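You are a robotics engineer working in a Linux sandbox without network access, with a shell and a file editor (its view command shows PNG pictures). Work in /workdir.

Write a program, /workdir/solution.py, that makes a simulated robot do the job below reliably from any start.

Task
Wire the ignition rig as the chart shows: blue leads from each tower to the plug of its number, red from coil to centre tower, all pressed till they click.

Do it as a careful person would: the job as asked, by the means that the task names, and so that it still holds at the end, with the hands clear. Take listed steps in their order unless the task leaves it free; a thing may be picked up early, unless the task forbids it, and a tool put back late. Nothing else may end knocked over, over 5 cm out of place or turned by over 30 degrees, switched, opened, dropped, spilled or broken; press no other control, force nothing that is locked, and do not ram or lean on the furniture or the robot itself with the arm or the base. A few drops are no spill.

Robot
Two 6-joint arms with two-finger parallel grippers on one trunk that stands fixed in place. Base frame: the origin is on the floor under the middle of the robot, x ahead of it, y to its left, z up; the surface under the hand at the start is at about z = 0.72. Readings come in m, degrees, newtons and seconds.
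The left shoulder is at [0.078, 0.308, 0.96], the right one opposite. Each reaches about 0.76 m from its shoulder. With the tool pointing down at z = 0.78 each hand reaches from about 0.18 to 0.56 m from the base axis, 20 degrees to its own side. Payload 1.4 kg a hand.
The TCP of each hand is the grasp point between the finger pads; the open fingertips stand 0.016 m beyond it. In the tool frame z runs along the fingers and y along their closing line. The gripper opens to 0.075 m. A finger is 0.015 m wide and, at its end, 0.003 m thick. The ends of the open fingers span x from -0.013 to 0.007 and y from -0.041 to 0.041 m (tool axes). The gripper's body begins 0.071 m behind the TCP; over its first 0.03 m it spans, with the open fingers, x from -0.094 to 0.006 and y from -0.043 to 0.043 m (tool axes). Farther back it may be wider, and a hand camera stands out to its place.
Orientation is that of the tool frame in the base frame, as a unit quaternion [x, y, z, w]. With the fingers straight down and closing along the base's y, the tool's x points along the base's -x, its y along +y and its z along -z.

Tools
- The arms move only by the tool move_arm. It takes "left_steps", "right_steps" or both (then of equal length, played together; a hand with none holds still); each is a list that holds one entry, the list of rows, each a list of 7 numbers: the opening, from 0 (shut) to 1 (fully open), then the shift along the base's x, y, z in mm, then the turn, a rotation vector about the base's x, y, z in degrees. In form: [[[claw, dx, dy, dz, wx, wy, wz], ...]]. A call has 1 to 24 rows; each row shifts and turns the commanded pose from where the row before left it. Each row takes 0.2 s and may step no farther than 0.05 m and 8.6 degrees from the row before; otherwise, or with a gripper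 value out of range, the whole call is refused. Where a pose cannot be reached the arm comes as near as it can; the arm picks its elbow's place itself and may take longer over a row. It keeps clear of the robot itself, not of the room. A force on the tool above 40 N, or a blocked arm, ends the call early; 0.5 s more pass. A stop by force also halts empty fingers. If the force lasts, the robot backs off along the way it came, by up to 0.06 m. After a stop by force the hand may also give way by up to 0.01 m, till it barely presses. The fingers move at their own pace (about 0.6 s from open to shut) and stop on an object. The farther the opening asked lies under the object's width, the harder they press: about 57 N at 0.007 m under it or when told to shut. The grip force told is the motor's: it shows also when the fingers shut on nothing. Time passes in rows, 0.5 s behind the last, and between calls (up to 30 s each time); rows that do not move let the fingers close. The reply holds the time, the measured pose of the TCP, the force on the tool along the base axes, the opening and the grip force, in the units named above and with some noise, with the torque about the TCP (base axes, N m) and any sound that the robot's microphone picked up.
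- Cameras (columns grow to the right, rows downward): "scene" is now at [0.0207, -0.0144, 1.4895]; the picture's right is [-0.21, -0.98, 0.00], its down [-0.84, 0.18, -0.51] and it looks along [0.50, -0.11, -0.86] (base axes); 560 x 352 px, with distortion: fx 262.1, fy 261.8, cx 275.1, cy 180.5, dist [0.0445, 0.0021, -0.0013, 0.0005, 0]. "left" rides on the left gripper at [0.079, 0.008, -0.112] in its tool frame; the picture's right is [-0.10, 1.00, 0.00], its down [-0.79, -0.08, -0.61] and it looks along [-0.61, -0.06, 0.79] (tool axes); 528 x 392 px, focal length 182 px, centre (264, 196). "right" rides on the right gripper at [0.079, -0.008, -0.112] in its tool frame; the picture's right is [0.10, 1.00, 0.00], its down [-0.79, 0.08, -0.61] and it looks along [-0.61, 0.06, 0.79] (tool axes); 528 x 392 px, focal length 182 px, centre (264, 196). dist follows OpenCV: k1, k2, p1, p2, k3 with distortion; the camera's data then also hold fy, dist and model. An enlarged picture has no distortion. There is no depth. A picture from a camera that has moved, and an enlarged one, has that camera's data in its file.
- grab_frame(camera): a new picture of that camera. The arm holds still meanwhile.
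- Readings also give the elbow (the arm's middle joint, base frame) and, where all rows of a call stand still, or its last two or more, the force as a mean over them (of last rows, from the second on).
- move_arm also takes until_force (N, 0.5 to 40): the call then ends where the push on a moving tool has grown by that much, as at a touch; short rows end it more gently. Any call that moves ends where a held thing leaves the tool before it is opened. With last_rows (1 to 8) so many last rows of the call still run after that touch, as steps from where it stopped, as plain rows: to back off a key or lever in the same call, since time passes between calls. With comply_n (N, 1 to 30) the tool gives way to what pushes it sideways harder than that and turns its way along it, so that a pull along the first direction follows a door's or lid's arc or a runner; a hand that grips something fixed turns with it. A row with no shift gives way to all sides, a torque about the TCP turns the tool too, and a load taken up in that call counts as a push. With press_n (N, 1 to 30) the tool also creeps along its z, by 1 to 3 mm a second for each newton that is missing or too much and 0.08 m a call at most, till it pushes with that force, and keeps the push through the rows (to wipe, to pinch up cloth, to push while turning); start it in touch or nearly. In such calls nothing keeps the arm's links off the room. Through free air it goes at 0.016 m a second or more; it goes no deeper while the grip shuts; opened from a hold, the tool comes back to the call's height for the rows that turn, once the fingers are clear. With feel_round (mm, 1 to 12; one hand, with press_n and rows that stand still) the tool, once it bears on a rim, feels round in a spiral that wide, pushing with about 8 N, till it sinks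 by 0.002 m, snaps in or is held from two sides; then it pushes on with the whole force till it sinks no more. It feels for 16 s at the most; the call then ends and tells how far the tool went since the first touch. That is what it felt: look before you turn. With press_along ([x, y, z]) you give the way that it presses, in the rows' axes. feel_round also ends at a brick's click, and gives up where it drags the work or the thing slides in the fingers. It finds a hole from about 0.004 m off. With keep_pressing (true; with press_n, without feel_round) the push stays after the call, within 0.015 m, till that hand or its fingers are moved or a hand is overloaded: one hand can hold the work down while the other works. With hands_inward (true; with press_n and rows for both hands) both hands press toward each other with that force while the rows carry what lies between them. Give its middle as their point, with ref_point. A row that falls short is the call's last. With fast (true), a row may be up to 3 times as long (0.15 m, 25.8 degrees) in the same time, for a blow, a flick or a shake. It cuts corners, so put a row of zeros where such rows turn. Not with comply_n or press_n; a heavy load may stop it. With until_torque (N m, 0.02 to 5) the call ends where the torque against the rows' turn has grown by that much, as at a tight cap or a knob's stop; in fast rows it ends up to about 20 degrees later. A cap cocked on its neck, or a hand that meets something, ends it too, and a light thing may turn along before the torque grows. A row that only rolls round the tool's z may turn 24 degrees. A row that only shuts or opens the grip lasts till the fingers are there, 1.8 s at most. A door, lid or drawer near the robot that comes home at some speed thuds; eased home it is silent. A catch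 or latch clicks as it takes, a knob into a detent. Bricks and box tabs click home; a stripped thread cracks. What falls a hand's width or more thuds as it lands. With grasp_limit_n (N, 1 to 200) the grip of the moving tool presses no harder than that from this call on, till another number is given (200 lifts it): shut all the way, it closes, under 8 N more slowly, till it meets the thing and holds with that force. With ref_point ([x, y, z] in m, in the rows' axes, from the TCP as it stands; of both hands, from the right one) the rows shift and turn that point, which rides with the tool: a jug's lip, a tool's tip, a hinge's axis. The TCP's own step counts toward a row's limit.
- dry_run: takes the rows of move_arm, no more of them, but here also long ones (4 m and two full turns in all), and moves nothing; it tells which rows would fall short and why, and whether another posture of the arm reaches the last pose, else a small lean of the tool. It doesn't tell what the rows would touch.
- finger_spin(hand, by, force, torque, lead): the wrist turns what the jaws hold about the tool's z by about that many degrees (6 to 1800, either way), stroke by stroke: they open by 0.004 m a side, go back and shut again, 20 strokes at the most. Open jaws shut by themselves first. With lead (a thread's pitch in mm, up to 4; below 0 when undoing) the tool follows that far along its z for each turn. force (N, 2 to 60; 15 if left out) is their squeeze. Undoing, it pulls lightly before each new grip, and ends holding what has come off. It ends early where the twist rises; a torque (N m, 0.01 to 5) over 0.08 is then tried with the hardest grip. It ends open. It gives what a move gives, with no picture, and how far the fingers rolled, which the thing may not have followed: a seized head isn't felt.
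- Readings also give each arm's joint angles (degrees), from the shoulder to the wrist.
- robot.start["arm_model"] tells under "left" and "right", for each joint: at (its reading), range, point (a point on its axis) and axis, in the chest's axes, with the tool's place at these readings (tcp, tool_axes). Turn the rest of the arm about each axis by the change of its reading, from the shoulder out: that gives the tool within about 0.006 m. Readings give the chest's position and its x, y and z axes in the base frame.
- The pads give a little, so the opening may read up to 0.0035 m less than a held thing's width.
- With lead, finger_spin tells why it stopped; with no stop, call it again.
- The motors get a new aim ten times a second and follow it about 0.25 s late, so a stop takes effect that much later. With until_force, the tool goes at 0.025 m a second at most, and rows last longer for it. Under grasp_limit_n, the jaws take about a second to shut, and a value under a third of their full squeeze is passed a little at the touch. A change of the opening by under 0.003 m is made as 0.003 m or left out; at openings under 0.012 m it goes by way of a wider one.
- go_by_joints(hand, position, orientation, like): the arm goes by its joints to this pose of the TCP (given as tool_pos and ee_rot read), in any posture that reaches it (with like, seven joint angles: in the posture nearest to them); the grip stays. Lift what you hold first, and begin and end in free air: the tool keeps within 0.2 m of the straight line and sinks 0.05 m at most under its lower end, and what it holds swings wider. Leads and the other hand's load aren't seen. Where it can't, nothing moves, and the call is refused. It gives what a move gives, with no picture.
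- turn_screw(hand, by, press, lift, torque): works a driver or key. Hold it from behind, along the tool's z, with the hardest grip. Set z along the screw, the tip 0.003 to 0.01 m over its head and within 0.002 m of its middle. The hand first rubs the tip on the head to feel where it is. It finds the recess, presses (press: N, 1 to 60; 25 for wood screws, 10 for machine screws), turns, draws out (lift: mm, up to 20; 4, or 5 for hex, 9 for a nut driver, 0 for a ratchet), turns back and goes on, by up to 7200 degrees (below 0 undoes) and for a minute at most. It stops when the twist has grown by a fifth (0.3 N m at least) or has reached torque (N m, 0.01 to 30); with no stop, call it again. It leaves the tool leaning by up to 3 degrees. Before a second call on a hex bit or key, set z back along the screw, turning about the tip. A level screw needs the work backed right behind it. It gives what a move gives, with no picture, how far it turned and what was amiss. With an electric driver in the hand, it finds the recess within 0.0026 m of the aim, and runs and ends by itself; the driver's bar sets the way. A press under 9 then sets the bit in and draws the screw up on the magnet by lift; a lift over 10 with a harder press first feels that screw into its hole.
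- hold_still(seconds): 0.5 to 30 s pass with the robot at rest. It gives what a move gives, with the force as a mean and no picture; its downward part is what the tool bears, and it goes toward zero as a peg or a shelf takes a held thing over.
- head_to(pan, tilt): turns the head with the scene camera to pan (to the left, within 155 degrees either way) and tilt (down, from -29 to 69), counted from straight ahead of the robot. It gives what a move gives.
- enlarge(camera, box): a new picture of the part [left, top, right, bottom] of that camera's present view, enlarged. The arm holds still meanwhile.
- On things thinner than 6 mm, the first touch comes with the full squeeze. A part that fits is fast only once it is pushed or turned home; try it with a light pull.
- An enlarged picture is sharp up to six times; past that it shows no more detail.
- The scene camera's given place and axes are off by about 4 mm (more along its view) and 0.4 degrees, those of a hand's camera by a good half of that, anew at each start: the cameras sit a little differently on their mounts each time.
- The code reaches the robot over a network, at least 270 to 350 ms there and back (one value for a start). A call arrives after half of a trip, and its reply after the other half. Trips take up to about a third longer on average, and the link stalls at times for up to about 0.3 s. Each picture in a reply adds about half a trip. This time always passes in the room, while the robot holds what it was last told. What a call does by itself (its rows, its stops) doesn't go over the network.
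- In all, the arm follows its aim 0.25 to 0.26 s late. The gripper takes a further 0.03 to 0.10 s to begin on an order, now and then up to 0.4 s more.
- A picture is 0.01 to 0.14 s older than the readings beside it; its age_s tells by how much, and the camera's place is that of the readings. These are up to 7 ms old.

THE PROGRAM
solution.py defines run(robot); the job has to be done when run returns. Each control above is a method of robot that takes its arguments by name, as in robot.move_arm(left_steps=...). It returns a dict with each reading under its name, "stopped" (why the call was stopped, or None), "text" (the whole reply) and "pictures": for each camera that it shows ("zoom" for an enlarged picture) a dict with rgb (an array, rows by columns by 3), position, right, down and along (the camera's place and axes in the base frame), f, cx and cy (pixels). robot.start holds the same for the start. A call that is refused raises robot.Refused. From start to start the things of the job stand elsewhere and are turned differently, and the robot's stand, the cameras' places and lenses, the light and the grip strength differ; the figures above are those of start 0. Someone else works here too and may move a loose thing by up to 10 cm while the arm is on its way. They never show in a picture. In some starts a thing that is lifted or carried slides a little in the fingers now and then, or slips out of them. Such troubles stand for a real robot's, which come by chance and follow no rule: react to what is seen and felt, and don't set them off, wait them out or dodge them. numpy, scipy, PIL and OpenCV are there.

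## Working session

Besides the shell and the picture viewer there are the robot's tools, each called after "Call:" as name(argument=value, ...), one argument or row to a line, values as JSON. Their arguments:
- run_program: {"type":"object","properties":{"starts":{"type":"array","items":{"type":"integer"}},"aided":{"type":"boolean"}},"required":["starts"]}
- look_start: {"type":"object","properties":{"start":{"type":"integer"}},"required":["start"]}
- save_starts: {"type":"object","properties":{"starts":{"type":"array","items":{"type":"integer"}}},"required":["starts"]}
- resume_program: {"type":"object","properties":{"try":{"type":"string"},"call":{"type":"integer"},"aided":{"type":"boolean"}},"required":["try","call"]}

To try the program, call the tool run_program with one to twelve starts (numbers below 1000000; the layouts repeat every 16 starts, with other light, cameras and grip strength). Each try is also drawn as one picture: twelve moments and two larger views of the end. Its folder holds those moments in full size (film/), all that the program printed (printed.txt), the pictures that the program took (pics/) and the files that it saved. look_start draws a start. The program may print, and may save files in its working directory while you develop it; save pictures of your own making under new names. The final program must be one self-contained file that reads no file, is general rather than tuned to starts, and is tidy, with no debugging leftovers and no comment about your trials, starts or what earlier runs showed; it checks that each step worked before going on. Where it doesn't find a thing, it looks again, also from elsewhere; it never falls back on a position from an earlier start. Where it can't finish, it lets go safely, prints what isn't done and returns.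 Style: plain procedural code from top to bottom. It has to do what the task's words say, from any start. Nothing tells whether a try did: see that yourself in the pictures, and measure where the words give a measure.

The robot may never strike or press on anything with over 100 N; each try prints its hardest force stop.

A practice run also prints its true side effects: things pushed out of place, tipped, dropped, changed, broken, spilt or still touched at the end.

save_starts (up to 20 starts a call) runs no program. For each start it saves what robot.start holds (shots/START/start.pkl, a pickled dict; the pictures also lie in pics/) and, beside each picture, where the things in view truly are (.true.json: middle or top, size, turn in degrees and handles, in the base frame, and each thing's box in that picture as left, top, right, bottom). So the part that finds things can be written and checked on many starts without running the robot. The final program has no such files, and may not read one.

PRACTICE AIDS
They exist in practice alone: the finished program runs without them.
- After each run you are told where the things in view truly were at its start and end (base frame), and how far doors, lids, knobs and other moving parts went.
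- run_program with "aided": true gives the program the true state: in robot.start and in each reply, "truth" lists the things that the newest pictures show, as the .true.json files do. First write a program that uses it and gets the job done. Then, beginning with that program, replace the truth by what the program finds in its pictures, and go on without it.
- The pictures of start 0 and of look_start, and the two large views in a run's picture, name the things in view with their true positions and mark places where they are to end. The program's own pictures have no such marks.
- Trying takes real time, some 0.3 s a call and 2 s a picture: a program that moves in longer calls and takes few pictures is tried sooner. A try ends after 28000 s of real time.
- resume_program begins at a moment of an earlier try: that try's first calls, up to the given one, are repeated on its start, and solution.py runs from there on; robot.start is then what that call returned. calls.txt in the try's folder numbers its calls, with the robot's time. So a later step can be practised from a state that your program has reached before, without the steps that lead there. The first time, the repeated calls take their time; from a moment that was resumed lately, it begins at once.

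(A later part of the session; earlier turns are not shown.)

```bash
cd /workdir && cat src/p8_air.py
```

```text
# ---------------------------------------------------------------- taking the boots of a hanging lead

TAKE_OPENING = 0.04
STAND_OFF = 0.07
HANG = CABLE_LENGTH + 0.02


def hang_line(holder, q):
    """Top and bottom of the space in which a lead may hang from a hand."""
    top = forward(holder, q)[..., :3, 3]
    return top, top - HANG * UP


def hanging(holder):
    """The gaps that a lead hanging from a hand needs on a way."""
    def gaps(q):
        top, bottom = hang_line(holder, q[holder])
        return (np.minimum(bench_distance(bottom), trunk_distance(bottom)) - 0.04,
                sight_gap(top, bottom, *arm_balls(OTHER[holder], q[OTHER[holder]], FULL_OPENING)) - 0.09)
    return gaps


def well_inside(points):
    """The nearest places that are far enough from the table's edges and the chart for a lead to fall there."""
    return carry(rig_pose(), np.clip(to_rig(points), [-0.03, -0.18, 0], [0.11, 0.28, 9]))


def off_table(points):
    return norm(points - well_inside(points))


def draw_to(hand, goal, speed):
    """Bring a hand that holds a lead to about a place, as straight as the arm allows."""
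    now = joints(hand)
    q = now + S.random.normal(0, 0.4, (300, 6)) * [0, 0, 0, 1, 0.5, 0.5] - (goal - tool(hand)[:3, 3])[2] * np.array([0, 1.2, 0.3, 0, 0, 0])
    q = reach_for(hand, q, goal + S.random.normal(0, 0.025, (300, 3)))
    cost = (10 * norm(forward(hand, q)[:, :3, 3] - goal) + 0.3 * norm(q - now)
            + 20 * np.maximum(0.15 - np.minimum(joint_room(hand, q), q[:, 2] - 0.35), 0)
            + 50 * np.maximum(0.04 - room_gaps(hand, q, 0.0).min(-1), 0))
    return travel({hand: q[cost.argmin()]}, speed, lambda q: ())


def hoist(hand):
    """Draw a held lead up until it hangs free. Gives False, and puts it back, where it is caught on something."""
    rest(OTHER[hand])
    pops, start = S.pops, tool(hand)[:3, 3]
    if (draw_to(hand, well_inside(np.r_[start[:2], 1.1]), 0.07) or not S.last["stopped"]) and S.pops == pops:
        return True
    S.missed.append(start)
    retrace()
    return False


def holding_cost(hand, T, q):
    """How poor a place and posture are for holding a lead up."""
    return 10 * off_table(T[:, :3, 3]) + 15 * np.maximum(0.2 - np.minimum(joint_room(hand, q), np.nan_to_num(q[:, 2]) - 0.35), 0)


def holding_poses(hand, count):
    """Random poses in which a hand holds a lead up between the arms and leaves room for the other hand."""
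    s = SIDE[hand]
    yaw, pitch = s * S.random.uniform(-1.7, 0.2, count), S.random.uniform(0.0, 1.0, count)
    R = turn(2, yaw) @ turn(1, np.pi / 2 + pitch) @ turn(2, S.random.uniform(-2.0, 2.0, count))
    T = pose(R, [0.43, 0.03 * s, 1.25 if hand in S.held else 1.21] + S.random.normal(size=(count, 3)) * [0.05, 0.06, 0.03])
    q = joints_for(hand, T)
    cost = holding_cost(hand, T, q) + 12 * np.maximum((1.27 if hand in S.held else 1.2) - T[:, 2, 3], 0)
    if hand in S.held:  # a cable that leaves the tail upward may fall across the gripper
        cost = cost + 4 * np.maximum(-(T @ S.held[hand])[:, 2, 0] - 0.2, 0) + 2 * np.maximum(0.25 - pitch, 0)
    else:
        cost = cost + 3 * np.maximum(np.abs(R[:, 2, 0]) - 0.15, 0) + 0.5 * np.abs(yaw + 1.1 * s) + np.abs(pitch - 0.35)
    return T[cost < 3], q[cost < 3], cost[cost < 3]


def present(hand, lower_side=None):
    """Hold a lead up, with the given direction of the tool pointing down as far as it can, or else in any new way."""
    T, q, cost = holding_poses(hand, 6000)
    if lower_side is None:
        cost = cost + 1.5 * np.cos(norm(rotvec(T[:, :3, :3] @ tool(hand)[:3, :3].T))) + 0.5 * S.random.normal(size=6) @ q.T
    else:
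        cost = cost + 2 * T[:, 2, :3] @ lower_side + 0.5 * np.abs(q[:, 4] - np.pi / 2)
    return len(q) and travel({hand: q[cost.argmin()]}, 0.12, hanging(hand))


def views_of_lead(holder, middle):
    """Pictures of a hanging lead from the free hand's camera, at places far apart, and from the scene camera."""
    hand = OTHER[holder]
    S.claw[hand] = FULL_OPENING
    ends = middle + 0.13 * np.vstack([np.eye(3), -np.eye(3)])
    options = viewing_poses(hand, middle, 0.34, 0.44, (-0.3, 0.5), 14000)
    options = options[sight_gap(middle + 0.05 * UP, middle - 0.15 * UP, *arm_balls(hand, options, FULL_OPENING)) > 0.15]
    eyes = (forward(hand, options) @ mount(hand))[:, :3, 3]
    hidden = sight_gap(eyes, middle, *arm_balls(holder, joints(holder), 0.01)) < 0.03
    sides = unit(eyes - middle)
    visited, views = [unit(camera_now("scene")[:3, 3] - middle)], []
    for _ in range(6):
        if len(views) == 3 or not len(options):
            break
        novelty = np.min([norm(sides - side) for side in visited], 0).clip(max=0.8)
        k = (novelty - 0.1 * norm(options - joints(hand)) - 0.4 * hidden).argmax()
        visited.append(sides[k])
        if travel({hand: options[k]}, extra=hanging(holder)):
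            views.append(look(hand, ends, 0.04))
    return views[::-1] + [look("scene", ends, 0.04)]


def scan_lead(holder, colour):
    """Look at the hanging lead. Gives its free boots, points all over it, and whether other leads hang on it."""
    top = tool(holder)[:3, 3]
    held = tool(holder) @ S.held[holder] if holder in S.held else None
    views = views_of_lead(holder, top - 0.07 * UP if held is None else carry(held, [-0.06, 0, 0]) - 0.13 * UP)
    keep('air', views, holder, colour)
    if len(views) < 3:
        return [], top[None], False

    def around(points):
        near = (norm(points[..., :2] - top[:2]) < 0.22) & (points[..., 2] < top[2] + 0.12) & (points[..., 2] > 0.87)
        near[near] = bench_distance(points[near]) > 0.025
        return near

    def free(points):
        return around(points) & (True if held is None else norm(points - carry(held, PIN_MIDDLE)) > 0.025)

    boots = [boot for boot in find_boots(views, colour, free) if held is None or norm(boot.pose[:3, 3] - held[:3, 3]) > 0.035]
    lines = [line[around(line)] for line in [boot.line for boot in boots] + trace_cables(views, colour, around)]
    lengths = [STEP * np.sum(norm(line[:, None] - np.vstack([top] + lines[:k])).min(1) > 0.012) for k, line in enumerate(lines)]
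    other_colour = "red" if colour == "blue" else "blue"
    tangled = (len(boots) > (2 if held is None else 1) or sum(sorted(lengths)[-2:]) > 1.5 * CABLE_LENGTH
               or any(len(boot.line) > 16 for boot in find_boots(views, other_colour, free)))
    if held is not None:
        tangled |= any(norm(boot.line - carry(held, TAIL_END)).min() > CABLE_LENGTH - STEP * len(boot.line) + 0.05 for boot in boots)
    say('scan', [(round(b.share, 2), 6 * len(b.line) - 6) for b in boots], [int(1000 * l) for l in lengths if l], 'tangled' * int(tangled))
    pins = [carry(boot.pose, np.outer([-0.3, 0.3, 1], PIN_TIP)) for boot in boots]
    return [boot.pose for boot in boots], np.vstack([top] + lines + pins), tangled


def lead_gap(hand, q, points):
    """Gap between an arm with its fingers ready and points of a lead, for each of several cases."""
    centres, radii = arm_balls(hand, q, TAKE_OPENING)
    square = dot(centres, centres)[:, :, None] + dot(points, points)[:, None] - 2 * centres @ np.swapaxes(points, 1, 2)
    return (np.sqrt(np.maximum(square, 0)) - radii[:, None]).min((1, 2))


def hanging_twist(B):
    """The heading at which a cable would end up that leaves a boot's tail and bends straight down."""
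    tail = -B[..., :3, 0]
    axis = np.cross(tail, -UP)
    pin = (rotation(unit(axis) * np.arccos(-tail[..., 2:].clip(-1, 1))) @ B[..., :3, 2:3])[..., 0]
    return np.arctan2(pin[..., 1], pin[..., 0])


def holder_moves(holder):
    """Ways to move the holding hand: joint angles, how the lead would move, the cost, and whether that is a guess."""
    T, count = tool(holder), 2500
    yaws = S.random.uniform(-2.2, 2.2, count)
    places = [0.43, 0.0, 1.27 if holder in S.held else 1.22] + S.random.normal(size=(count, 3)) * [0.06, 0.09, 0.045]
    level = pose(turn(2, yaws) @ T[:3, :3], places)
    q = joints_for(holder, level)
    cost = holding_cost(holder, level, q) + 0.1 * np.abs(yaws)
    usable = np.flatnonzero(cost < 3)[:450]
    tilted, tilted_q, tilted_cost = (part[:250] for part in holding_poses(holder, count))
    moves = tilted @ inverse(T)
    if holder in S.held:
        twist = hanging_twist(tilted @ S.held[holder]) - hanging_twist(T @ S.held[holder])
        root = carry(S.held[holder], [-0.07, 0, 0])
        moves = pose(turn(2, twist), carry(tilted, root)) @ pose(np.eye(3), -carry(T, root))
    return (np.vstack([q[usable], tilted_q]), np.vstack([level[usable] @ inverse(T), moves]),
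            np.r_[cost[usable], 0.5 * tilted_cost + 1.6 + 1.5 * (1 - moves[:, 2, 2])],
            np.arange(len(usable) + len(moves)) >= len(usable))


def snag_costs(takes, points):
    """For each pose of the tool, how much of a lead lies where the fingers pass as they come in and shut."""
    x, y, z = np.moveaxis(carry(inverse(takes), points), -1, 0)
    within = np.minimum(0.021 - z, np.minimum(0.011 - x, x + 0.012 + 0.65 * (0.016 - z)))
    aside = 7 * np.clip((np.abs(y) - 0.005) / 0.008, 0, 1)
    threaded = 12 * np.clip(-(z + 0.004) / 0.008, 0, 1) * np.clip((x + 0.022) / 0.02, 0, 1)
    return (np.clip(within / 0.006, 0, 1) * np.maximum(aside, threaded) * (np.abs(y) < TAKE_OPENING / 2 + 0.015)).max(1)


def choose_take(holder, boots, points, grip_cost):
    """The cheapest way for the free hand to get one of the boots, with a move of the holding hand."""
    hand = OTHER[holder]
    q, moves, move_cost, guessed = holder_moves(holder)
    best = SimpleNamespace(cost=np.inf, guessed=False)
    for B in boots:
        first = grip_cost + snag_costs(B @ GRIPS, points)
        grips = np.argsort(first)[:70]
        takes = moves[:, None] @ B @ GRIPS[grips]
        near, far = joints_for(hand, takes), joints_for(hand, backed(takes, STAND_OFF))
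        room = np.minimum(np.minimum(joint_room(hand, near), joint_room(hand, far) + 0.08), np.nan_to_num(near[..., 2]) - 0.4)
        behind = -carry(inverse(B @ GRIPS[grips]), points.mean(0))[:, 2]
        cost = (move_cost[:, None] + first[grips]
                + 30 * np.maximum(0.3 - room, 0) ** 2 + 99 * (room < 0.1)
                + 25 * np.maximum((0.97 if holder in S.held else 1.11) - takes[..., 2, 3], 0) + 10 * off_table(takes[..., :3, 3])
                + 20 * np.maximum(behind - 0.02, 0) * (holder not in S.held))
        order = np.argsort(cost + S.random.uniform(0, 1.5, cost.shape), None)[:700]
        m, g = np.unravel_index(order[cost.ravel()[order] < 50], cost.shape)
        if not len(m):
            continue
        cost, others = cost[m, g], carry(moves[m], points[norm(points - carry(B, GRIP_POINT)) > 0.035])
        for postures in (near[m, g], far[m, g]):
            gap = np.minimum(arms_gap(hand, postures, TAKE_OPENING, q[m], 0.01), room_gaps(hand, postures, TAKE_OPENING).min(1))
            cost = cost + 60 * np.maximum(0.04 - gap, 0) + 99 * (gap < 0.018) + 100 * np.maximum(0.018 - lead_gap(hand, postures, others), 0)
        k = cost.argmin()
        if cost[k] < best.cost:
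            best = SimpleNamespace(cost=cost[k], boot=B, index=grips[g[k]], guessed=guessed[m[k]],
                                   goals={holder: q[m[k]], hand: far[m[k], g[k]]})
    return best


def refit_boot(views, colour, start, spread, trust):
    """Fit a boot from a start and, if little of its outline is found, from starts rolled about its pin and its tail."""
    found, shares, _ = fit_boot(views, colour, start, spread, trust)
    if shares[0] < 0.7:
        for twist in ([0, 0, 0.6], [0, 0, -0.6], [0.35, 0, 0], [-0.35, 0, 0]):
            other, other_shares, _ = fit_boot(views, colour, found @ pose(rotation(twist), np.zeros(3)), spread, trust)
            if other_shares.sum() > shares.sum() + 0.08:
                found, shares = other, other_shares
    return found, shares


def follow_boot(hand, colour, B, doubt):
    """Look at a hanging boot that should be near the pose B until it is found at rest. Gives its pose or None."""
    still = False
    for _ in range(5):
        views = boot_views(hand, B, 0.012 + 2 * doubt)
        spread = np.r_[[doubt] * 3, [0.06 + 10 * doubt] * 3]
        tries = S.random.normal(size=(4000, 6)) * spread
        start = likely_boots(views, colour, B @ pose(rotation(tries[:, 3:]), tries[:, :3]), 1)[0] if doubt > 0.004 else B
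        found, shares = refit_boot(views, colour, start, np.minimum(spread, [0.003] * 3 + [0.15] * 3), 1.5 * spread)
        keep('hand', views, found); d = inverse(B) @ found
        say('   follow', shares.round(2), (d[:3, 3] * 1000).round(1), np.degrees(rotvec(d[:3, :3])).round())
        if shares.max() > 0.4 and shares[0] > 0.2:
            moved = norm(carry(found, GRIP_POINT) - carry(B, GRIP_POINT))
            if moved < 0.002 or (still and moved < 0.004):
                return found
            B, doubt, still = found, np.clip(moved / 2, 0.003, 0.008), True
        else:
            doubt = min(1.5 * doubt, 0.015)
    return None


def holds_boot(hand):
    return 0.0072 < opening(hand) < 0.0135


def measure_grip(hand, colour, doubt):
    """Find anew how the boot sits in the fingers. Gives whether the pictures showed it there."""
    views = boot_views(hand, tool(hand) @ S.held[hand], 0.012)
    spread = np.array([doubt, doubt, doubt, 0.2, 0.12, 0.08])
    found, shares, _ = fit_boot(views, colour, tool(hand) @ S.held[hand], spread, spread, GRIP_POINT)
    keep('hand', views, found); d = inverse(tool(hand) @ S.held[hand]) @ found
    say('   grip', hand, shares.round(2), ((carry(d, GRIP_POINT) - GRIP_POINT) * 1000).round(1), np.degrees(rotvec(d[:3, :3])).round())
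    if shares[0] > 0.35:
        S.held[hand] = inverse(tool(hand)) @ found
    return shares[0] > 0.35


def let_go(hand, width, distance=0.05):
    """Open the fingers and draw them back."""
    S.held.pop(hand, None)
    set_grip(hand, width)
    T = tool(hand)
    for way in (backed(T, distance), shifted(backed(T, distance / 2), distance / 2 * UP), backed(T, distance / 2)):
        if joint_room(hand, joints_for(hand, way)) > 0:
            return not glide({hand: way}, 0.08)
    return False


def close_in(hand, colour, B, grip, doubt):
    """Bring the fingers round a hanging boot's tail, looking again on the way, and shut them."""
    for distance in (0.03, 0.0):
        B = follow_boot(hand, colour, B, doubt)
        if B is None or glide({hand: backed(B @ grip, distance)}, 0.06):
            return False
        settle(hand, backed(B @ grip, distance), tolerance=0.002 if distance else 0.001)
        doubt = 0.003
    set_grip(hand, 0.0)
    S.held[hand] = inverse(tool(hand)) @ B
    say('closed', opening(hand))
    return holds_boot(hand) and measure_grip(hand, colour, 0.002)


def take_boot(holder, plan):
    """Get the free hand a boot of the lead that hangs from the holder. Gives what went wrong, or None."""
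    hand = OTHER[holder]
    grip_cost, missed = grip_costs(plan, hand), 0.0
    for attempt in range(10):
        if not (holds_boot(holder) if holder in S.held else holds_cable(holder)):
            return "lost"
        boots, points, tangled = scan_lead(holder, plan.colour)
        if tangled:
            return "tangled"
        take = choose_take(holder, boots, points, grip_cost + missed)
        say('take cost %.1f' % take.cost, *([take.guessed, np.degrees([LEANS[take.index], TILTS[take.index]]).round()] if take.cost < 99 else []))
        if take.cost > (6.0 if take.guessed else 4.0) + 0.8 * attempt:
            present(holder)
            continue
        if take.guessed:
            travel({holder: take.goals[holder]}, 0.12, hanging(holder))
            continue
        B, carried = inverse(tool(holder)) @ take.boot, carry(inverse(tool(holder)), points)
        S.claw[hand] = TAKE_OPENING
        if not travel(take.goals, 0.12, lambda q: [lead_gap(hand, q[hand], carry(forward(holder, q[holder]), carried)) - 0.04]):
            continue
        wait(1.5)
        if close_in(hand, plan.colour, tool(holder) @ B, GRIPS[take.index], 0.008):
            say('plan cost %.1f' % heading_costs(plan).min())
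            if holder not in S.held:
                rest_of_lead = carry(inverse(tool(hand)) @ tool(holder), carried.mean(0))
                let_go(holder, TAKE_OPENING, STAND_OFF)
                present(hand, unit(unit(rest_of_lead) - S.held[hand][:3, 0]))
            return None
        missed = missed + 1.2 * np.exp(-((LEANS - LEANS[take.index]) / 0.35) ** 2)
        let_go(hand, TAKE_OPENING, STAND_OFF)
    return "no grip"


def lay_down(hand):
    """Lay the hanging lead out on the table beside the rig, where the fewest cables are, and let go of it."""
    rest(OTHER[hand])
    count = 8000
    way = S.random.choice([-1, 1], (count, 1)) * rig_pose()[:3, 0]
    y = np.where(S.random.random(count) < 0.5, S.random.uniform(0.22, 0.3, count), S.random.uniform(-0.25, -0.22, count))
    middle = carry(rig_pose(), np.c_[S.random.normal(0.05, 0.015, count), y, 0 * y + TABLE_Z + 0.045])
    T = frame(S.random.normal(0, 0.45, (count, 3)) - UP, S.random.normal(size=(count, 3)), middle + 0.08 * way)
    high = shifted(T, 0.25 * UP - 0.13 * way)
    q, above = joints_for(hand, T), joints_for(hand, high)
    room = np.minimum(np.minimum(joint_room(hand, q), joint_room(hand, above)), np.nan_to_num(q[:, 2]) - 0.35)
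    index = np.flatnonzero(room > 0.05)[:600]
    if len(index):
        q, above = q[index], above[index]
        gap = np.minimum(room_gaps(hand, q, TAKE_OPENING).min(1), strand_gap(hand, q, TAKE_OPENING))
        apart = to_rig(np.vstack([S.loose, S.strands]))[:, :2] - to_rig(middle[index])[:, None, :2]
        crowd = np.exp(-dot(apart / [0.15, 0.05], apart / [0.15, 0.05])).sum(1)
        k = (0.3 * norm(above - joints(hand)) + 100 * np.maximum(0.025 - gap, 0) + 2 * crowd / (crowd.max() + 10)).argmin()
        say('lay down', to_rig(middle[index[k]]).round(2), crowd[k].round(), crowd.max().round())
        draw_to(hand, np.r_[high[index[k], :2, 3], tool(hand)[2, 3]], 0.1)
        travel({hand: above[k]}, 0.1, lambda q: ())
        travel({hand: q[k]}, 0.07, lambda q: ())
    let_go(hand, TAKE_OPENING, STAND_OFF)
    rest(hand)
```

```bash
cd /workdir && cat src/p1_head.py src/p3_move.py
```

```text
"""Wire the ignition rig: six blue leads from tower to plug, the red one from coil to centre tower.

For each lead one hand lifts it off the bench by its cable. The other hand takes a dangling boot
along its pin, the first hand then takes the second boot likewise, and each hand presses its boot
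into its socket. Lengths are in metres and angles in radians unless said otherwise.
"""
from itertools import combinations, permutations
from types import SimpleNamespace

import cv2
import numpy as np
from scipy import ndimage
from scipy.optimize import least_squares
from scipy.spatial import cKDTree
from scipy.spatial.transform import Rotation

cv2.setNumThreads(1)

# ---------------------------------------------------------------- the robot

SIDE = {"left": 1.0, "right": -1.0}
OTHER = {"left": "right", "right": "left"}
JOINT_LOW = np.radians([-100, -88, 22, -88, 2, -118])
JOINT_HIGH = np.radians([100, 118, 170, 88, 178, 118])
TCP_FROM_WRIST = np.array([0.044, 0.0, 0.1663])
FULL_OPENING = 0.075
UP = np.array([0.0, 0.0, 1.0])
# Balls that wrap a finger: x, y (outward from its pad), z, radius.
FINGER_BALLS = np.array([
    [0.001, 0.0015, 0.0125, 0.0037], [-0.004, 0.0015, 0.0125, 0.0037],
    [0.001, 0.003, 0.004, 0.005], [-0.008, 0.003, 0.004, 0.005],
    [0.000, 0.004, -0.007, 0.007], [-0.013, 0.004, -0.007, 0.007],
    [-0.002, 0.006, -0.021, 0.009], [-0.020, 0.006, -0.021, 0.009],
    [-0.005, 0.009, -0.038, 0.012], [-0.033, 0.009, -0.038, 0.012],
    [-0.008, 0.012, -0.058, 0.015], [-0.041, 0.012, -0.058, 0.015], [-0.074, 0.012, -0.062, 0.015]])
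# Balls that wrap the gripper's body, its motors, the camera and its bracket (tool frame).
HAND_BALLS = np.array(
    [[x, y, -0.085, 0.018] for x in (-0.009, -0.044, -0.079) for y in (-0.028, 0.0, 0.028)]
    + [[-0.044, 0.0, z, 0.034] for z in (-0.115, -0.145, -0.175)]
    + [[0.088, 0.0, -0.123, 0.021], [0.052, 0.0, -0.126, 0.013], [0.018, 0.0, -0.126, 0.013]])

# ---------------------------------------------------------------- the bench, in the rig's frame
# The origin is on the floor under the cap's middle and x points at the coil.

TABLE_Z = 0.72
SOCKETS = {"centre tower": (0.0, 0.0, 0.845), "coil": (0.118, 0.0, 0.833)}
for _place, _number in enumerate((1, 4, 2, 5, 3, 6)):  # the firing order, clockwise
    _angle = np.radians(-30 - 60 * _place)
    SOCKETS["tower %d" % _number] = (0.042 * np.cos(_angle), 0.042 * np.sin(_angle), 0.825)
    SOCKETS["plug %d" % _number] = (0.075 - 0.075 * ((_number - 1) % 3), -0.12 if _number < 4 else 0.12, 0.789)
SOCKETS = {name: np.array(place) for name, place in SOCKETS.items()}
RACK_HOLES = np.array([[x, y, 0.742] for x in (-0.109, 0.211)
                       for y in (0.301, 0.263, 0.225, 0.187, -0.187, -0.225, -0.263)])
LANDMARKS = np.vstack([list(SOCKETS.values()), RACK_HOLES])
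TABLE = (-0.167, 0.55, -0.335, 1.3)
# Boxes (x from, x to, y from, y to, top) and upright cylinders (x, y, radius, top).
BOXES = np.array([
    TABLE + (TABLE_Z,), (-0.12, 0.152, -0.15, 0.15, 0.728),
    (-0.112, 0.098, 0.098, 0.142, 0.762), (-0.112, 0.098, -0.142, -0.098, 0.762),
    (-0.122, -0.096, 0.171, 0.317, 0.742), (0.198, 0.224, 0.171, 0.317, 0.742),
    (-0.122, -0.096, -0.279, -0.171, 0.742), (0.198, 0.224, -0.279, -0.171, 0.742),
    (-0.092, -0.05, -0.02, 0.02, 0.765),
    (-0.12, 0.18, 0.355, 0.48, 0.725), (-0.11, 0.17, 0.37, 0.47, 0.76),
    (-0.14, 0.18, 0.5, 1.3, 0.85), (0.19, 0.55, 0.45, 1.3, 0.93), (0.27, 0.55, 0.47, 1.3, 1.1)])
CYLINDERS = np.array([(0.0, 0.0, 0.06, 0.798), (0.0, 0.0, 0.045, 0.806), (0.118, 0.0, 0.027, 0.812)]
                     + [(x, y, 0.0095, z) for x, y, z in SOCKETS.values()])
CHART_LEAN = 0.22
CHART_HEIGHT = 0.34

S = SimpleNamespace()  # all that the program knows about the present run


# ---------------------------------------------------------------- geometry

def unit(v):
    v = np.asarray(v, float)
    return v / np.maximum(np.linalg.norm(v, axis=-1, keepdims=True), 1e-12)


def norm(v):
    return np.linalg.norm(v, axis=-1)


def dot(a, b):
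    return (np.asarray(a) * b).sum(-1)


def turn(axis, angle):
    """Rotation matrices about the coordinate axis 0, 1 or 2."""
    angle = np.asarray(angle, float)
    i, j = (axis + 1) % 3, (axis + 2) % 3
    R = np.zeros(angle.shape + (3, 3))
    R[..., axis, axis] = 1
    R[..., i, i] = R[..., j, j] = np.cos(angle)
    R[..., j, i] = np.sin(angle)
    R[..., i, j] = -R[..., j, i]
    return R


def rotation(vector):
    return Rotation.from_rotvec(vector).as_matrix()


def rotvec(R):
    return Rotation.from_matrix(R).as_rotvec()


def pose(R, p):
    R, p = np.asarray(R, float), np.asarray(p, float)
    T = np.zeros(np.broadcast_shapes(R.shape[:-2], p.shape[:-1]) + (4, 4))
    T[..., :3, :3], T[..., :3, 3], T[..., 3, 3] = R, p, 1
    return T


def frame(z, x, p):
    """Pose at p with the given z axis and with its x axis as near to x as can be."""
    z = unit(z)
    x = unit(x - dot(x, z)[..., None] * z)
    x, z = np.broadcast_arrays(x, z)
    return pose(np.stack([x, np.cross(z, x), z], -1), p)


def inverse(T):
    R = np.swapaxes(T[..., :3, :3], -1, -2)
    return pose(R, -(R @ T[..., :3, 3:])[..., 0])


def carry(T, points):
    """Points given in the frame T, expressed in the frame that T is given in."""
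    points = np.asarray(points, float)
    if points.ndim == 1:
        return T[..., :3, :3] @ points + T[..., :3, 3]
    return points @ np.swapaxes(T[..., :3, :3], -1, -2) + T[..., None, :3, 3]


def shifted(T, shift):
    return pose(T[..., :3, :3], T[..., :3, 3] + shift)


def nudge(six):
    return pose(rotation(six[3:]), six[:3])


def heading(angle):
    return np.stack([np.cos(angle), np.sin(angle), np.zeros_like(angle)], -1)


def arm_chain(hand, q):
    """Tool pose, and the places of shoulder, elbow, wrist and wrist motor, for joint angles q."""
    s = SIDE[hand]
    R = turn(2, -s * q[..., 0])
    shoulder = np.array([0.06, 0.3 * s, 0.96]) + R @ [0.02, 0, 0]
    R = R @ turn(1, q[..., 1])
    elbow = shoulder + R @ [0, 0, 0.264]
    R = R @ turn(1, q[..., 2] - np.pi / 2)
    wrist = elbow + R @ [0.245, 0, 0.06]
    R = R @ turn(1, q[..., 3])
    centre = wrist + R @ [0.074, 0, 0]
    motor = centre + R @ [0, 0, 0.05]
    R = R @ turn(2, s * (q[..., 4] - np.pi / 2)) @ turn(0, -s * q[..., 5]) @ turn(1, np.pi / 2)
    return pose(R, centre + R @ TCP_FROM_WRIST), shoulder, elbow, wrist, motor


def forward(hand, q):
    return arm_chain(hand, q)[0]


def gravity_load(hand, q):
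    """Rough torques (N m) that the arm's own weight puts on its joints."""
    T, _, elbow, wrist, motor = arm_chain(hand, q[..., None, :] + 1e-4 * np.eye(7, 6))
    energy = 9.8 * (1.25 * elbow + 0.7 * wrist + 0.35 * motor + carry(T, [-0.024, 0, -0.12]))[..., 2]
    return (energy[..., 6:] - energy[..., :6]) / 1e-4


def joints_for(hand, T):
    """Joint angles that put the tool at T; NaN where it is out of reach."""
    s = SIDE[hand]
    R = T[..., :3, :3]
    w = T[..., :3, 3] - R @ TCP_FROM_WRIST - [0.06, 0.3 * s, 0.96]
    bearing = np.arctan2(w[..., 1], w[..., 0])
    M = turn(2, -bearing) @ R @ turn(1, -np.pi / 2)
    yaw = np.arcsin(np.clip(M[..., 1, 0], -1, 1))
    pitch = np.arctan2(-M[..., 2, 0], M[..., 0, 0])
    roll = np.arctan2(-M[..., 1, 2], M[..., 1, 1])
    out = np.hypot(w[..., 0], w[..., 1]) - 0.02 - 0.074 * np.cos(pitch)
    up = w[..., 2] + 0.074 * np.sin(pitch)
    upper, fore = 0.264, np.hypot(0.245, 0.06)
    c = (out ** 2 + up ** 2 - upper ** 2 - fore ** 2) / (2 * upper * fore)
    bend = np.arccos(np.where(np.abs(c) <= 1, c, np.nan))
    q2 = np.arctan2(out, up) - np.arctan2(fore * np.sin(bend), upper + fore * np.cos(bend))
    q3 = bend + np.arctan2(0.06, 0.245)
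    return np.stack([-s * bearing, q2, q3, pitch - q2 - q3 + np.pi / 2, np.pi / 2 + s * yaw, -s * roll], -1)


def joint_room(hand, q):
    """How far the true joint angles q are from the nearest end stop; negative where out of reach."""
    read = q - S.calibration[OFFSETS[hand]]
    return np.nan_to_num(np.minimum(read - JOINT_LOW, JOINT_HIGH - read).min(-1), nan=-9.0)


# ---------------------------------------------------------------- clearances

def hand_balls(opening):
    finger = FINGER_BALLS + [0, opening / 2, 0, 0]
    return np.vstack([finger, finger * [1, -1, 1, 1], HAND_BALLS])


def arm_balls(hand, q, opening):
    """Centres and radii of balls that wrap hand and arm; the fingers come first."""
    T, shoulder, elbow, wrist, motor = arm_chain(hand, q)
    balls = hand_balls(opening)
    links = [motor, wrist] + [elbow + t * (wrist - elbow) for t in (0.75, 0.5, 0.25, 0.0)]
    links += [shoulder + t * (elbow - shoulder) for t in (0.7, 0.4)]
    centres = np.concatenate([carry(T, balls[:, :3]), np.stack(links, -2)], -2)
    return centres, np.r_[balls[:, 3], 0.042, 0.048, 0.045, 0.045, 0.05, 0.06, 0.05, 0.05]


def box_distance(dx, dy, dz):
    outside = np.sqrt(np.maximum(dx, 0) ** 2 + np.maximum(dy, 0) ** 2 + np.maximum(dz, 0) ** 2)
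    return outside + np.minimum(np.maximum(np.maximum(dx, dy), dz), 0)


def bench_distance(points):
    """Signed distance from base-frame points to the bench and all that stands on it."""
    x, y, z = np.moveaxis(to_rig(points).astype(np.float32), -1, 0)
    d = np.full(x.shape, 1.0, np.float32)
    for x0, x1, y0, y1, top in BOXES.astype(np.float32):
        d = np.minimum(d, box_distance(np.maximum(x0 - x, x - x1), np.maximum(y0 - y, y - y1), z - top))
    near = (np.abs(x - 0.02) < 0.22) & (np.abs(y) < 0.22) & (z < 0.96)
    xn, yn, zn = x[near][:, None], y[near][:, None], z[near][:, None]
    posts = np.vstack([CYLINDERS] + [np.r_[SOCKETS[name][:2], 0.009, SOCKETS[name][2] + 0.025] for name in S.plugged])
    radial = np.hypot(xn - posts[:, 0], yn - posts[:, 1]) - posts[:, 2]
    d[near] = np.minimum(d[near], box_distance(radial, -1.0, zn - posts[:, 3]).min(-1))
    cx, cy, yaw, half = S.chart
    ahead = (x - cx) * np.cos(yaw) + (y - cy) * np.sin(yaw)
    aside = (y - cy) * np.cos(yaw) - (x - cx) * np.sin(yaw)
    front = (z - TABLE_Z) * np.sin(CHART_LEAN) - ahead * np.cos(CHART_LEAN)
    return np.minimum(d, box_distance(front, np.abs(aside) - half, z - TABLE_Z - CHART_HEIGHT))


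def trunk_distance(points):
    """Signed distance to the plate that carries the arms and to the camera's mast."""
    x, y, z = np.moveaxis(points, -1, 0)
    plate = box_distance(np.abs(x - 0.035) - 0.12, np.abs(y) - 0.41, np.abs(z - 0.86) - 0.04)
    return np.minimum(plate, np.hypot(x + 0.03, y) - 0.08)


def room_gaps(hand, q, opening):
    """Gap between each ball of the arm and the fixed things."""
    centres, radii = arm_balls(hand, q, opening)
    d = np.minimum(bench_distance(centres), trunk_distance(centres)) - radii
    d[..., -2:] = np.maximum(d[..., -2:], 0.05)
    own = norm(centres[..., :-8, None, :] - centres[..., None, -2:, :]).min(-1) - radii[:-8] - 0.045
    d[..., :-8] = np.minimum(d[..., :-8], own)
    return d


def arms_gap(hand, q, opening, other_q, other_opening):
    """Smallest gap between the two arms, both where they are and where the robot reads them to be."""
    gaps = []
    for part in (0, 1):
        a, ra = arm_balls(hand, q - part * S.calibration[OFFSETS[hand]], opening)
        b, rb = arm_balls(OTHER[hand], other_q - part * S.calibration[OFFSETS[OTHER[hand]]], other_opening)
        square = dot(a, a)[..., :, None] + dot(b, b)[..., None, :] - 2 * a @ np.swapaxes(b, -1, -2)
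        gaps.append((np.sqrt(np.maximum(square, 0)) - ra[:, None] - rb).min((-1, -2)))
    return np.minimum(*gaps)


def sight_gap(eye, target, centres, radii):
    """By how much the balls miss the line of sight from eye to target."""
    eye, span = np.asarray(eye)[..., None, :], (np.asarray(target) - eye)[..., None, :]
    t = np.clip(dot(centres - eye, span) / dot(span, span), 0, 1)
    return (norm(centres - eye - t[..., None] * span) - radii).min(-1)


# ---------------------------------------------------------------- moving

USUAL_REST = np.radians([-40.0, -20.0, 100.0, 60.0, 90.0, 0.0])


def take_readings(reply):
    S.last = reply
    S.read = {hand: pose(Rotation.from_quat(reply[hand + "_ee_rot"]).as_matrix(), reply[hand + "_tool_pos"]) for hand in SIDE}


def call(name, **arguments):
    reply = getattr(S.robot, name)(**arguments)
    if "time_s" in reply:
        take_readings(reply)
    S.clicks += "snap" in str(reply.get("heard"))
    S.pops += "pop" in str(reply.get("heard"))
    return reply


def read_pose(hand):
    return S.read[hand]


def joints(hand):
    """The true joint angles of an arm."""
    q = joints_for(hand, read_pose(hand))
    if np.isnan(q).any():
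        q = np.radians(S.last[hand + "_joint angles"])[[0, 1, 3, 4, 5, 6]]
    return q + joint_error(hand, gravity_load(hand, q), S.calibration)


def tool(hand):
    """The true pose of a hand's tool."""
    return forward(hand, joints(hand))


def opening(hand):
    return S.last[hand + "_opening"]


def as_read(hand, q):
    """The tool's pose as the robot reads it at the true joint angles q."""
    return forward(hand, q - joint_error(hand, gravity_load(hand, q - S.calibration[OFFSETS[hand]]), S.calibration))


def play(paths, origin=None, **options):
    """Send each hand through its list of poses (as read), one to a row. Gives the reason for a stop, or None.

    The rows start from the measured pose, or from origin where the robot is known to aim elsewhere.
    """
    length = max(len(path) for path in paths.values())
    steps = {}
    for hand, path in paths.items():
        poses = np.array([read_pose(hand) if origin is None else origin] + list(path) + [path[-1]] * (length - len(path)))
        shifts = np.diff(poses[:, :3, 3], axis=0) * 1000
        turns = np.degrees(rotvec(poses[1:, :3, :3] @ np.swapaxes(poses[:-1, :3, :3], -1, -2)))
        claw = np.full((length, 1), np.clip(S.claw[hand] / FULL_OPENING, 0, 1))
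        steps[hand + "_steps"] = np.hstack([claw, shifts, turns])
    parts = 1 + np.max([np.maximum(norm(rows[:, 1:4]) / 45, norm(rows[:, 4:]) / 8) for rows in steps.values()], 0).astype(int)
    for key, rows in steps.items():
        steps[key] = np.repeat(np.c_[rows[:, 0], rows[:, 1:] / parts[:, None]], parts, 0).round(4).tolist()
    for first in range(0, parts.sum(), 24):
        reply = call("move_arm", **{key: [rows[first:first + 24]] for key, rows in steps.items()}, **options)
        if reply["stopped"]:
            return reply["stopped"]
    return None


def stay(hand, rows=1, **options):
    return play({hand: [read_pose(hand)] * rows}, **options)


def wait(seconds):
    call("hold_still", seconds=max(0.5, seconds))


def set_grip(hand, width, **options):
    S.claw[hand] = width
    stay(hand, **options)


def eased(count):
    """Fractions of a way for so many rows, slow at both ends."""
    t = np.arange(1, count + 1) / count
    return 0.4 * t + 0.6 * t * t * (3 - 2 * t)


def between(A, B, fractions):
    """Poses on the straight way from A to B."""
    t = np.asarray(fractions)[:, None]
    return pose(rotation(t * rotvec(B[:3, :3] @ A[:3, :3].T)) @ A[:3, :3], A[:3, 3] + t * (B[:3, 3] - A[:3, 3]))


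def glide(goals, speed=0.1, **options):
    """Move the tools in straight lines to true poses."""
    ways = {hand: (read_pose(hand), as_read(hand, joints_for(hand, T))) for hand, T in goals.items()}
    if any(np.isnan(B).any() for _, B in ways.values()):
        return "out of reach"
    count = max(max(norm(B[:3, 3] - A[:3, 3]) / (0.2 * speed), norm(rotvec(B[:3, :3] @ A[:3, :3].T)) / min(0.1, 1.2 * speed))
                for A, B in ways.values())
    return play({hand: between(A, B, eased(int(count) + 1)) for hand, (A, B) in ways.items()}, **options)


def settle(hand, T, point=np.zeros(3), tolerance=0.001, tries=4):
    """Correct the aim until a point of the tool has come to rest where the true pose T has it."""
    goal = as_read(hand, joints_for(hand, T))
    if np.isnan(goal).any():
        return False
    for attempt in range(tries + 1):
        now = read_pose(hand)
        shift, twist = carry(goal, point) - carry(now, point), rotvec(goal[:3, :3] @ now[:3, :3].T)
        if norm(shift) < tolerance and norm(twist) < 0.035:
            return True
        if attempt == tries or norm(shift) > 0.03 or norm(twist) > 0.25:
            return False
        R = rotation(0.5 * twist) @ now[:3, :3]
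        if play({hand: [pose(R, carry(now, point) + 0.7 * shift - R @ point)]}):
            return False


def reach_for(hand, q, places, point=np.zeros(3)):
    """The joint angles q with shoulder and elbow changed so that a point of the tool comes to the places."""
    q = q.copy()
    for _ in range(4):
        p = carry(forward(hand, q[:, None] + 1e-4 * np.eye(4, 6) * [1, 1, 1, 0, 0, 0]), point)
        J = (p[:, :3] - p[:, 3:]) / 1e-4
        q[:, :3] += np.linalg.solve(J @ np.swapaxes(J, 1, 2) + 1e-4 * np.eye(3), J @ (places - p[:, 3])[..., None])[..., 0]
    return q


def way_points(way, step, straight):
    """Configurations of both arms (rows of 2 x 6 angles) on a way through the given ones."""
    pieces = [np.linspace(a, b, int(np.abs(b - a).max() / step) + 2) for a, b in zip(way, way[1:])]
    for piece in pieces if straight else []:
        for k, hand in enumerate(SIDE):
            piece[:, k] = reach_for(hand, piece[:, k], np.linspace(*forward(hand, piece[[0, -1], k])[:, :3, 3], len(piece)))
    return np.concatenate([pieces[0][:1]] + [piece[1:] for piece in pieces])


def strand_gap(hand, q, width):
    """Gap between an arm and the cables that are already plugged."""
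    if not len(S.strands):
        return np.ones(q.shape[:-1])
    centres, radii = arm_balls(hand, q, width)
    return (cKDTree(S.strands).query(centres, distance_upper_bound=0.12)[0].clip(max=1) - radii).min(-1)


def way_lack(way, moving, extra):
    """How much room a way of both arms lacks, beyond what its two ends lack."""
    q = way_points(way, 0.07, extra is not None)
    width = {hand: max(opening(hand), S.claw[hand]) for hand in SIDE}
    gaps = [1.5 * (arms_gap("left", q[:, 0], width["left"], q[:, 1], width["right"]) - 0.03)]
    for k, hand in enumerate(SIDE):
        if hand in moving:
            gaps.append(room_gaps(hand, q[:, k], width[hand]).min(-1) - 0.035)
            gaps.append(strand_gap(hand, q[:, k], width[hand]) - 0.02)
            gaps.append(0.2 * np.minimum(joint_room(hand, q[:, k]), q[:, k, 2] - 0.3) - 0.005)
    if extra:
        gaps += list(extra(dict(zip(SIDE, (q[:, 0], q[:, 1])))))
    gaps, gone = np.array(gaps), np.r_[0, np.cumsum(np.abs(np.diff(q, axis=0)).max((1, 2)))]
    allowed = np.minimum(0, np.minimum(gaps[:, :1] + 0.05 * gone, gaps[:, -1:] + 0.05 * (gone[-1] - gone)))
    lack = np.maximum(allowed - gaps - 0.004, 0)
    return lack.max() + lack.sum(0).mean()


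def find_way(start, end, moving, extra):
    """The least lack of room on a way from start to end, and the configurations of both arms on that way."""
    free = np.array([[hand in moving] for hand in SIDE])
    best = trial = (way_lack([start, end], moving, extra), [start, end])
    for attempt in range(600):
        if best[0] <= 0.00002 * max(attempt - 50, 0):
            break
        phase = attempt % 150
        if phase < 35 or len(trial[1]) == 2:
            spread = 0.1 + 0.014 * min(phase, 35)
            vias = [start + (t + S.random.normal(0, spread / 3, (2, 1))) * (end - start) - [0, spread, spread / 2, 0, 0, 0]
                    + S.random.normal(0, spread, (2, 6)) for t in ((0.5,) if attempt < 14 else (0.25, 0.75))]
        else:
            vias = [q + S.random.normal(0, S.random.uniform(0.05, 0.35), (2, 6)) * (S.random.random((2, 6)) < 0.4) for q in trial[1][1:-1]]
        way = [start] + [np.where(free, np.clip(q, JOINT_LOW + 0.1, JOINT_HIGH - 0.1), start) for q in vias] + [end]
        lack = way_lack(way, moving, extra)
        if lack < trial[0] or phase == 0:
            trial = (lack, way)
        best = min(best, trial, key=lambda found: found[0])
    say('   way', attempt, round(best[0], 3)) if attempt > 60 else 0
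    return best


def travel(goals, speed=0.2, extra=None, most_lack=0.02):
    """Move to true joint angles on a way that keeps clear of things.

    With a load, extra(q) gives its gaps, and the TCPs go in straight pieces.
    """
    start = np.array([joints(hand) for hand in SIDE])
    end = np.array([goals.get(hand, start[k]) for k, hand in enumerate(SIDE)])
    lack, way = (np.inf, None) if np.isnan(end).any() else find_way(start, end, goals, extra)
    if lack > most_lack:
        S.trail = (np.array([start, start]), list(goals))
        return False
    S.trail = (way_points(way, 0.005, extra is not None), list(goals))
    return run_along(*S.trail, speed)


def run_along(q, hands, speed):
    """Move the hands through densely spaced configurations. Gives whether they got to the end."""
    poses = {hand: as_read(hand, q[:, k]) for k, hand in enumerate(SIDE) if hand in hands}
    cost = np.max([np.maximum(norm(np.diff(T[:, :3, 3], axis=0)) / (0.2 * min(speed, 0.17)),
                              norm(rotvec(T[1:, :3, :3] @ np.swapaxes(T[:-1, :3, :3], -1, -2))) / min(0.1, 0.8 * speed))
                   for T in poses.values()], 0)
    cost = np.r_[0, np.cumsum(cost)]
    rows = np.minimum(np.searchsorted(cost, eased(int(cost[-1]) + 2) * cost[-1] - 1e-9), len(q) - 1)
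    return not play({hand: T[rows] for hand, T in poses.items()})


def retrace():
    """Go back along the last way, which frees whatever was caught on it."""
    q, hands = S.trail
    reached = norm(q - [joints(hand) for hand in SIDE]).sum(1).argmin()
    say('retrace', reached, len(q))
    return run_along(q[max(reached, 1)::-1], hands, 0.1)


def choose_rests():
    """For each arm a high posture that leaves the scene camera a free view of the bench."""
    bench = carry(rig_pose(), [[x, y, 0.73] for x in (-0.14, 0.05, 0.3) for y in np.arange(-0.33, 0.4, 0.06)])
    for hand in SIDE:
        q = np.clip(USUAL_REST + S.random.normal(0, 0.3, (400, 6)) * [1.3, 0.6, 1, 1, 0.5, 0], JOINT_LOW + 0.15, JOINT_HIGH - 0.15)
        q = q[(room_gaps(hand, q, FULL_OPENING).min(-1) > 0.045) & (q[:, 1] > -0.65)]
        centres, radii = arm_balls(hand, q, FULL_OPENING)
        gap = sight_gap(camera_now("scene")[:3, 3], bench, centres[:, None], radii).min(-1)
        S.rest[hand] = q[(np.minimum(gap, 0.02) - 0.02 * norm(q - USUAL_REST)).argmax()]


def rest(*hands):
    return all([travel({hand: S.rest[hand]}) for hand in hands if norm(joints(hand) - S.rest[hand]) > 0.1])


def begin(robot):
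    S.robot = robot
    take_readings(robot.start)
    S.random = np.random.default_rng(0)
    S.calibration = np.zeros(len(CALIBRATION_SPREAD))
    S.calibration[0] = 0.5
    S.covariance = np.diag(CALIBRATION_SPREAD ** 2)
    S.claw = {hand: FULL_OPENING for hand in SIDE}
    S.rest = {hand: USUAL_REST for hand in SIDE}
    S.hand_view = make_view("left", robot.start["pictures"]["left"])
    S.chart = (0.23, 0.0, 0.0, 0.3)
    S.plugged = {}
    S.held = {}
    S.clicks = S.pops = 0
    S.missed = []
    S.plugged_lines = []
    S.strands = S.loose = np.zeros((0, 3))
    S.moved_aside = 0
```

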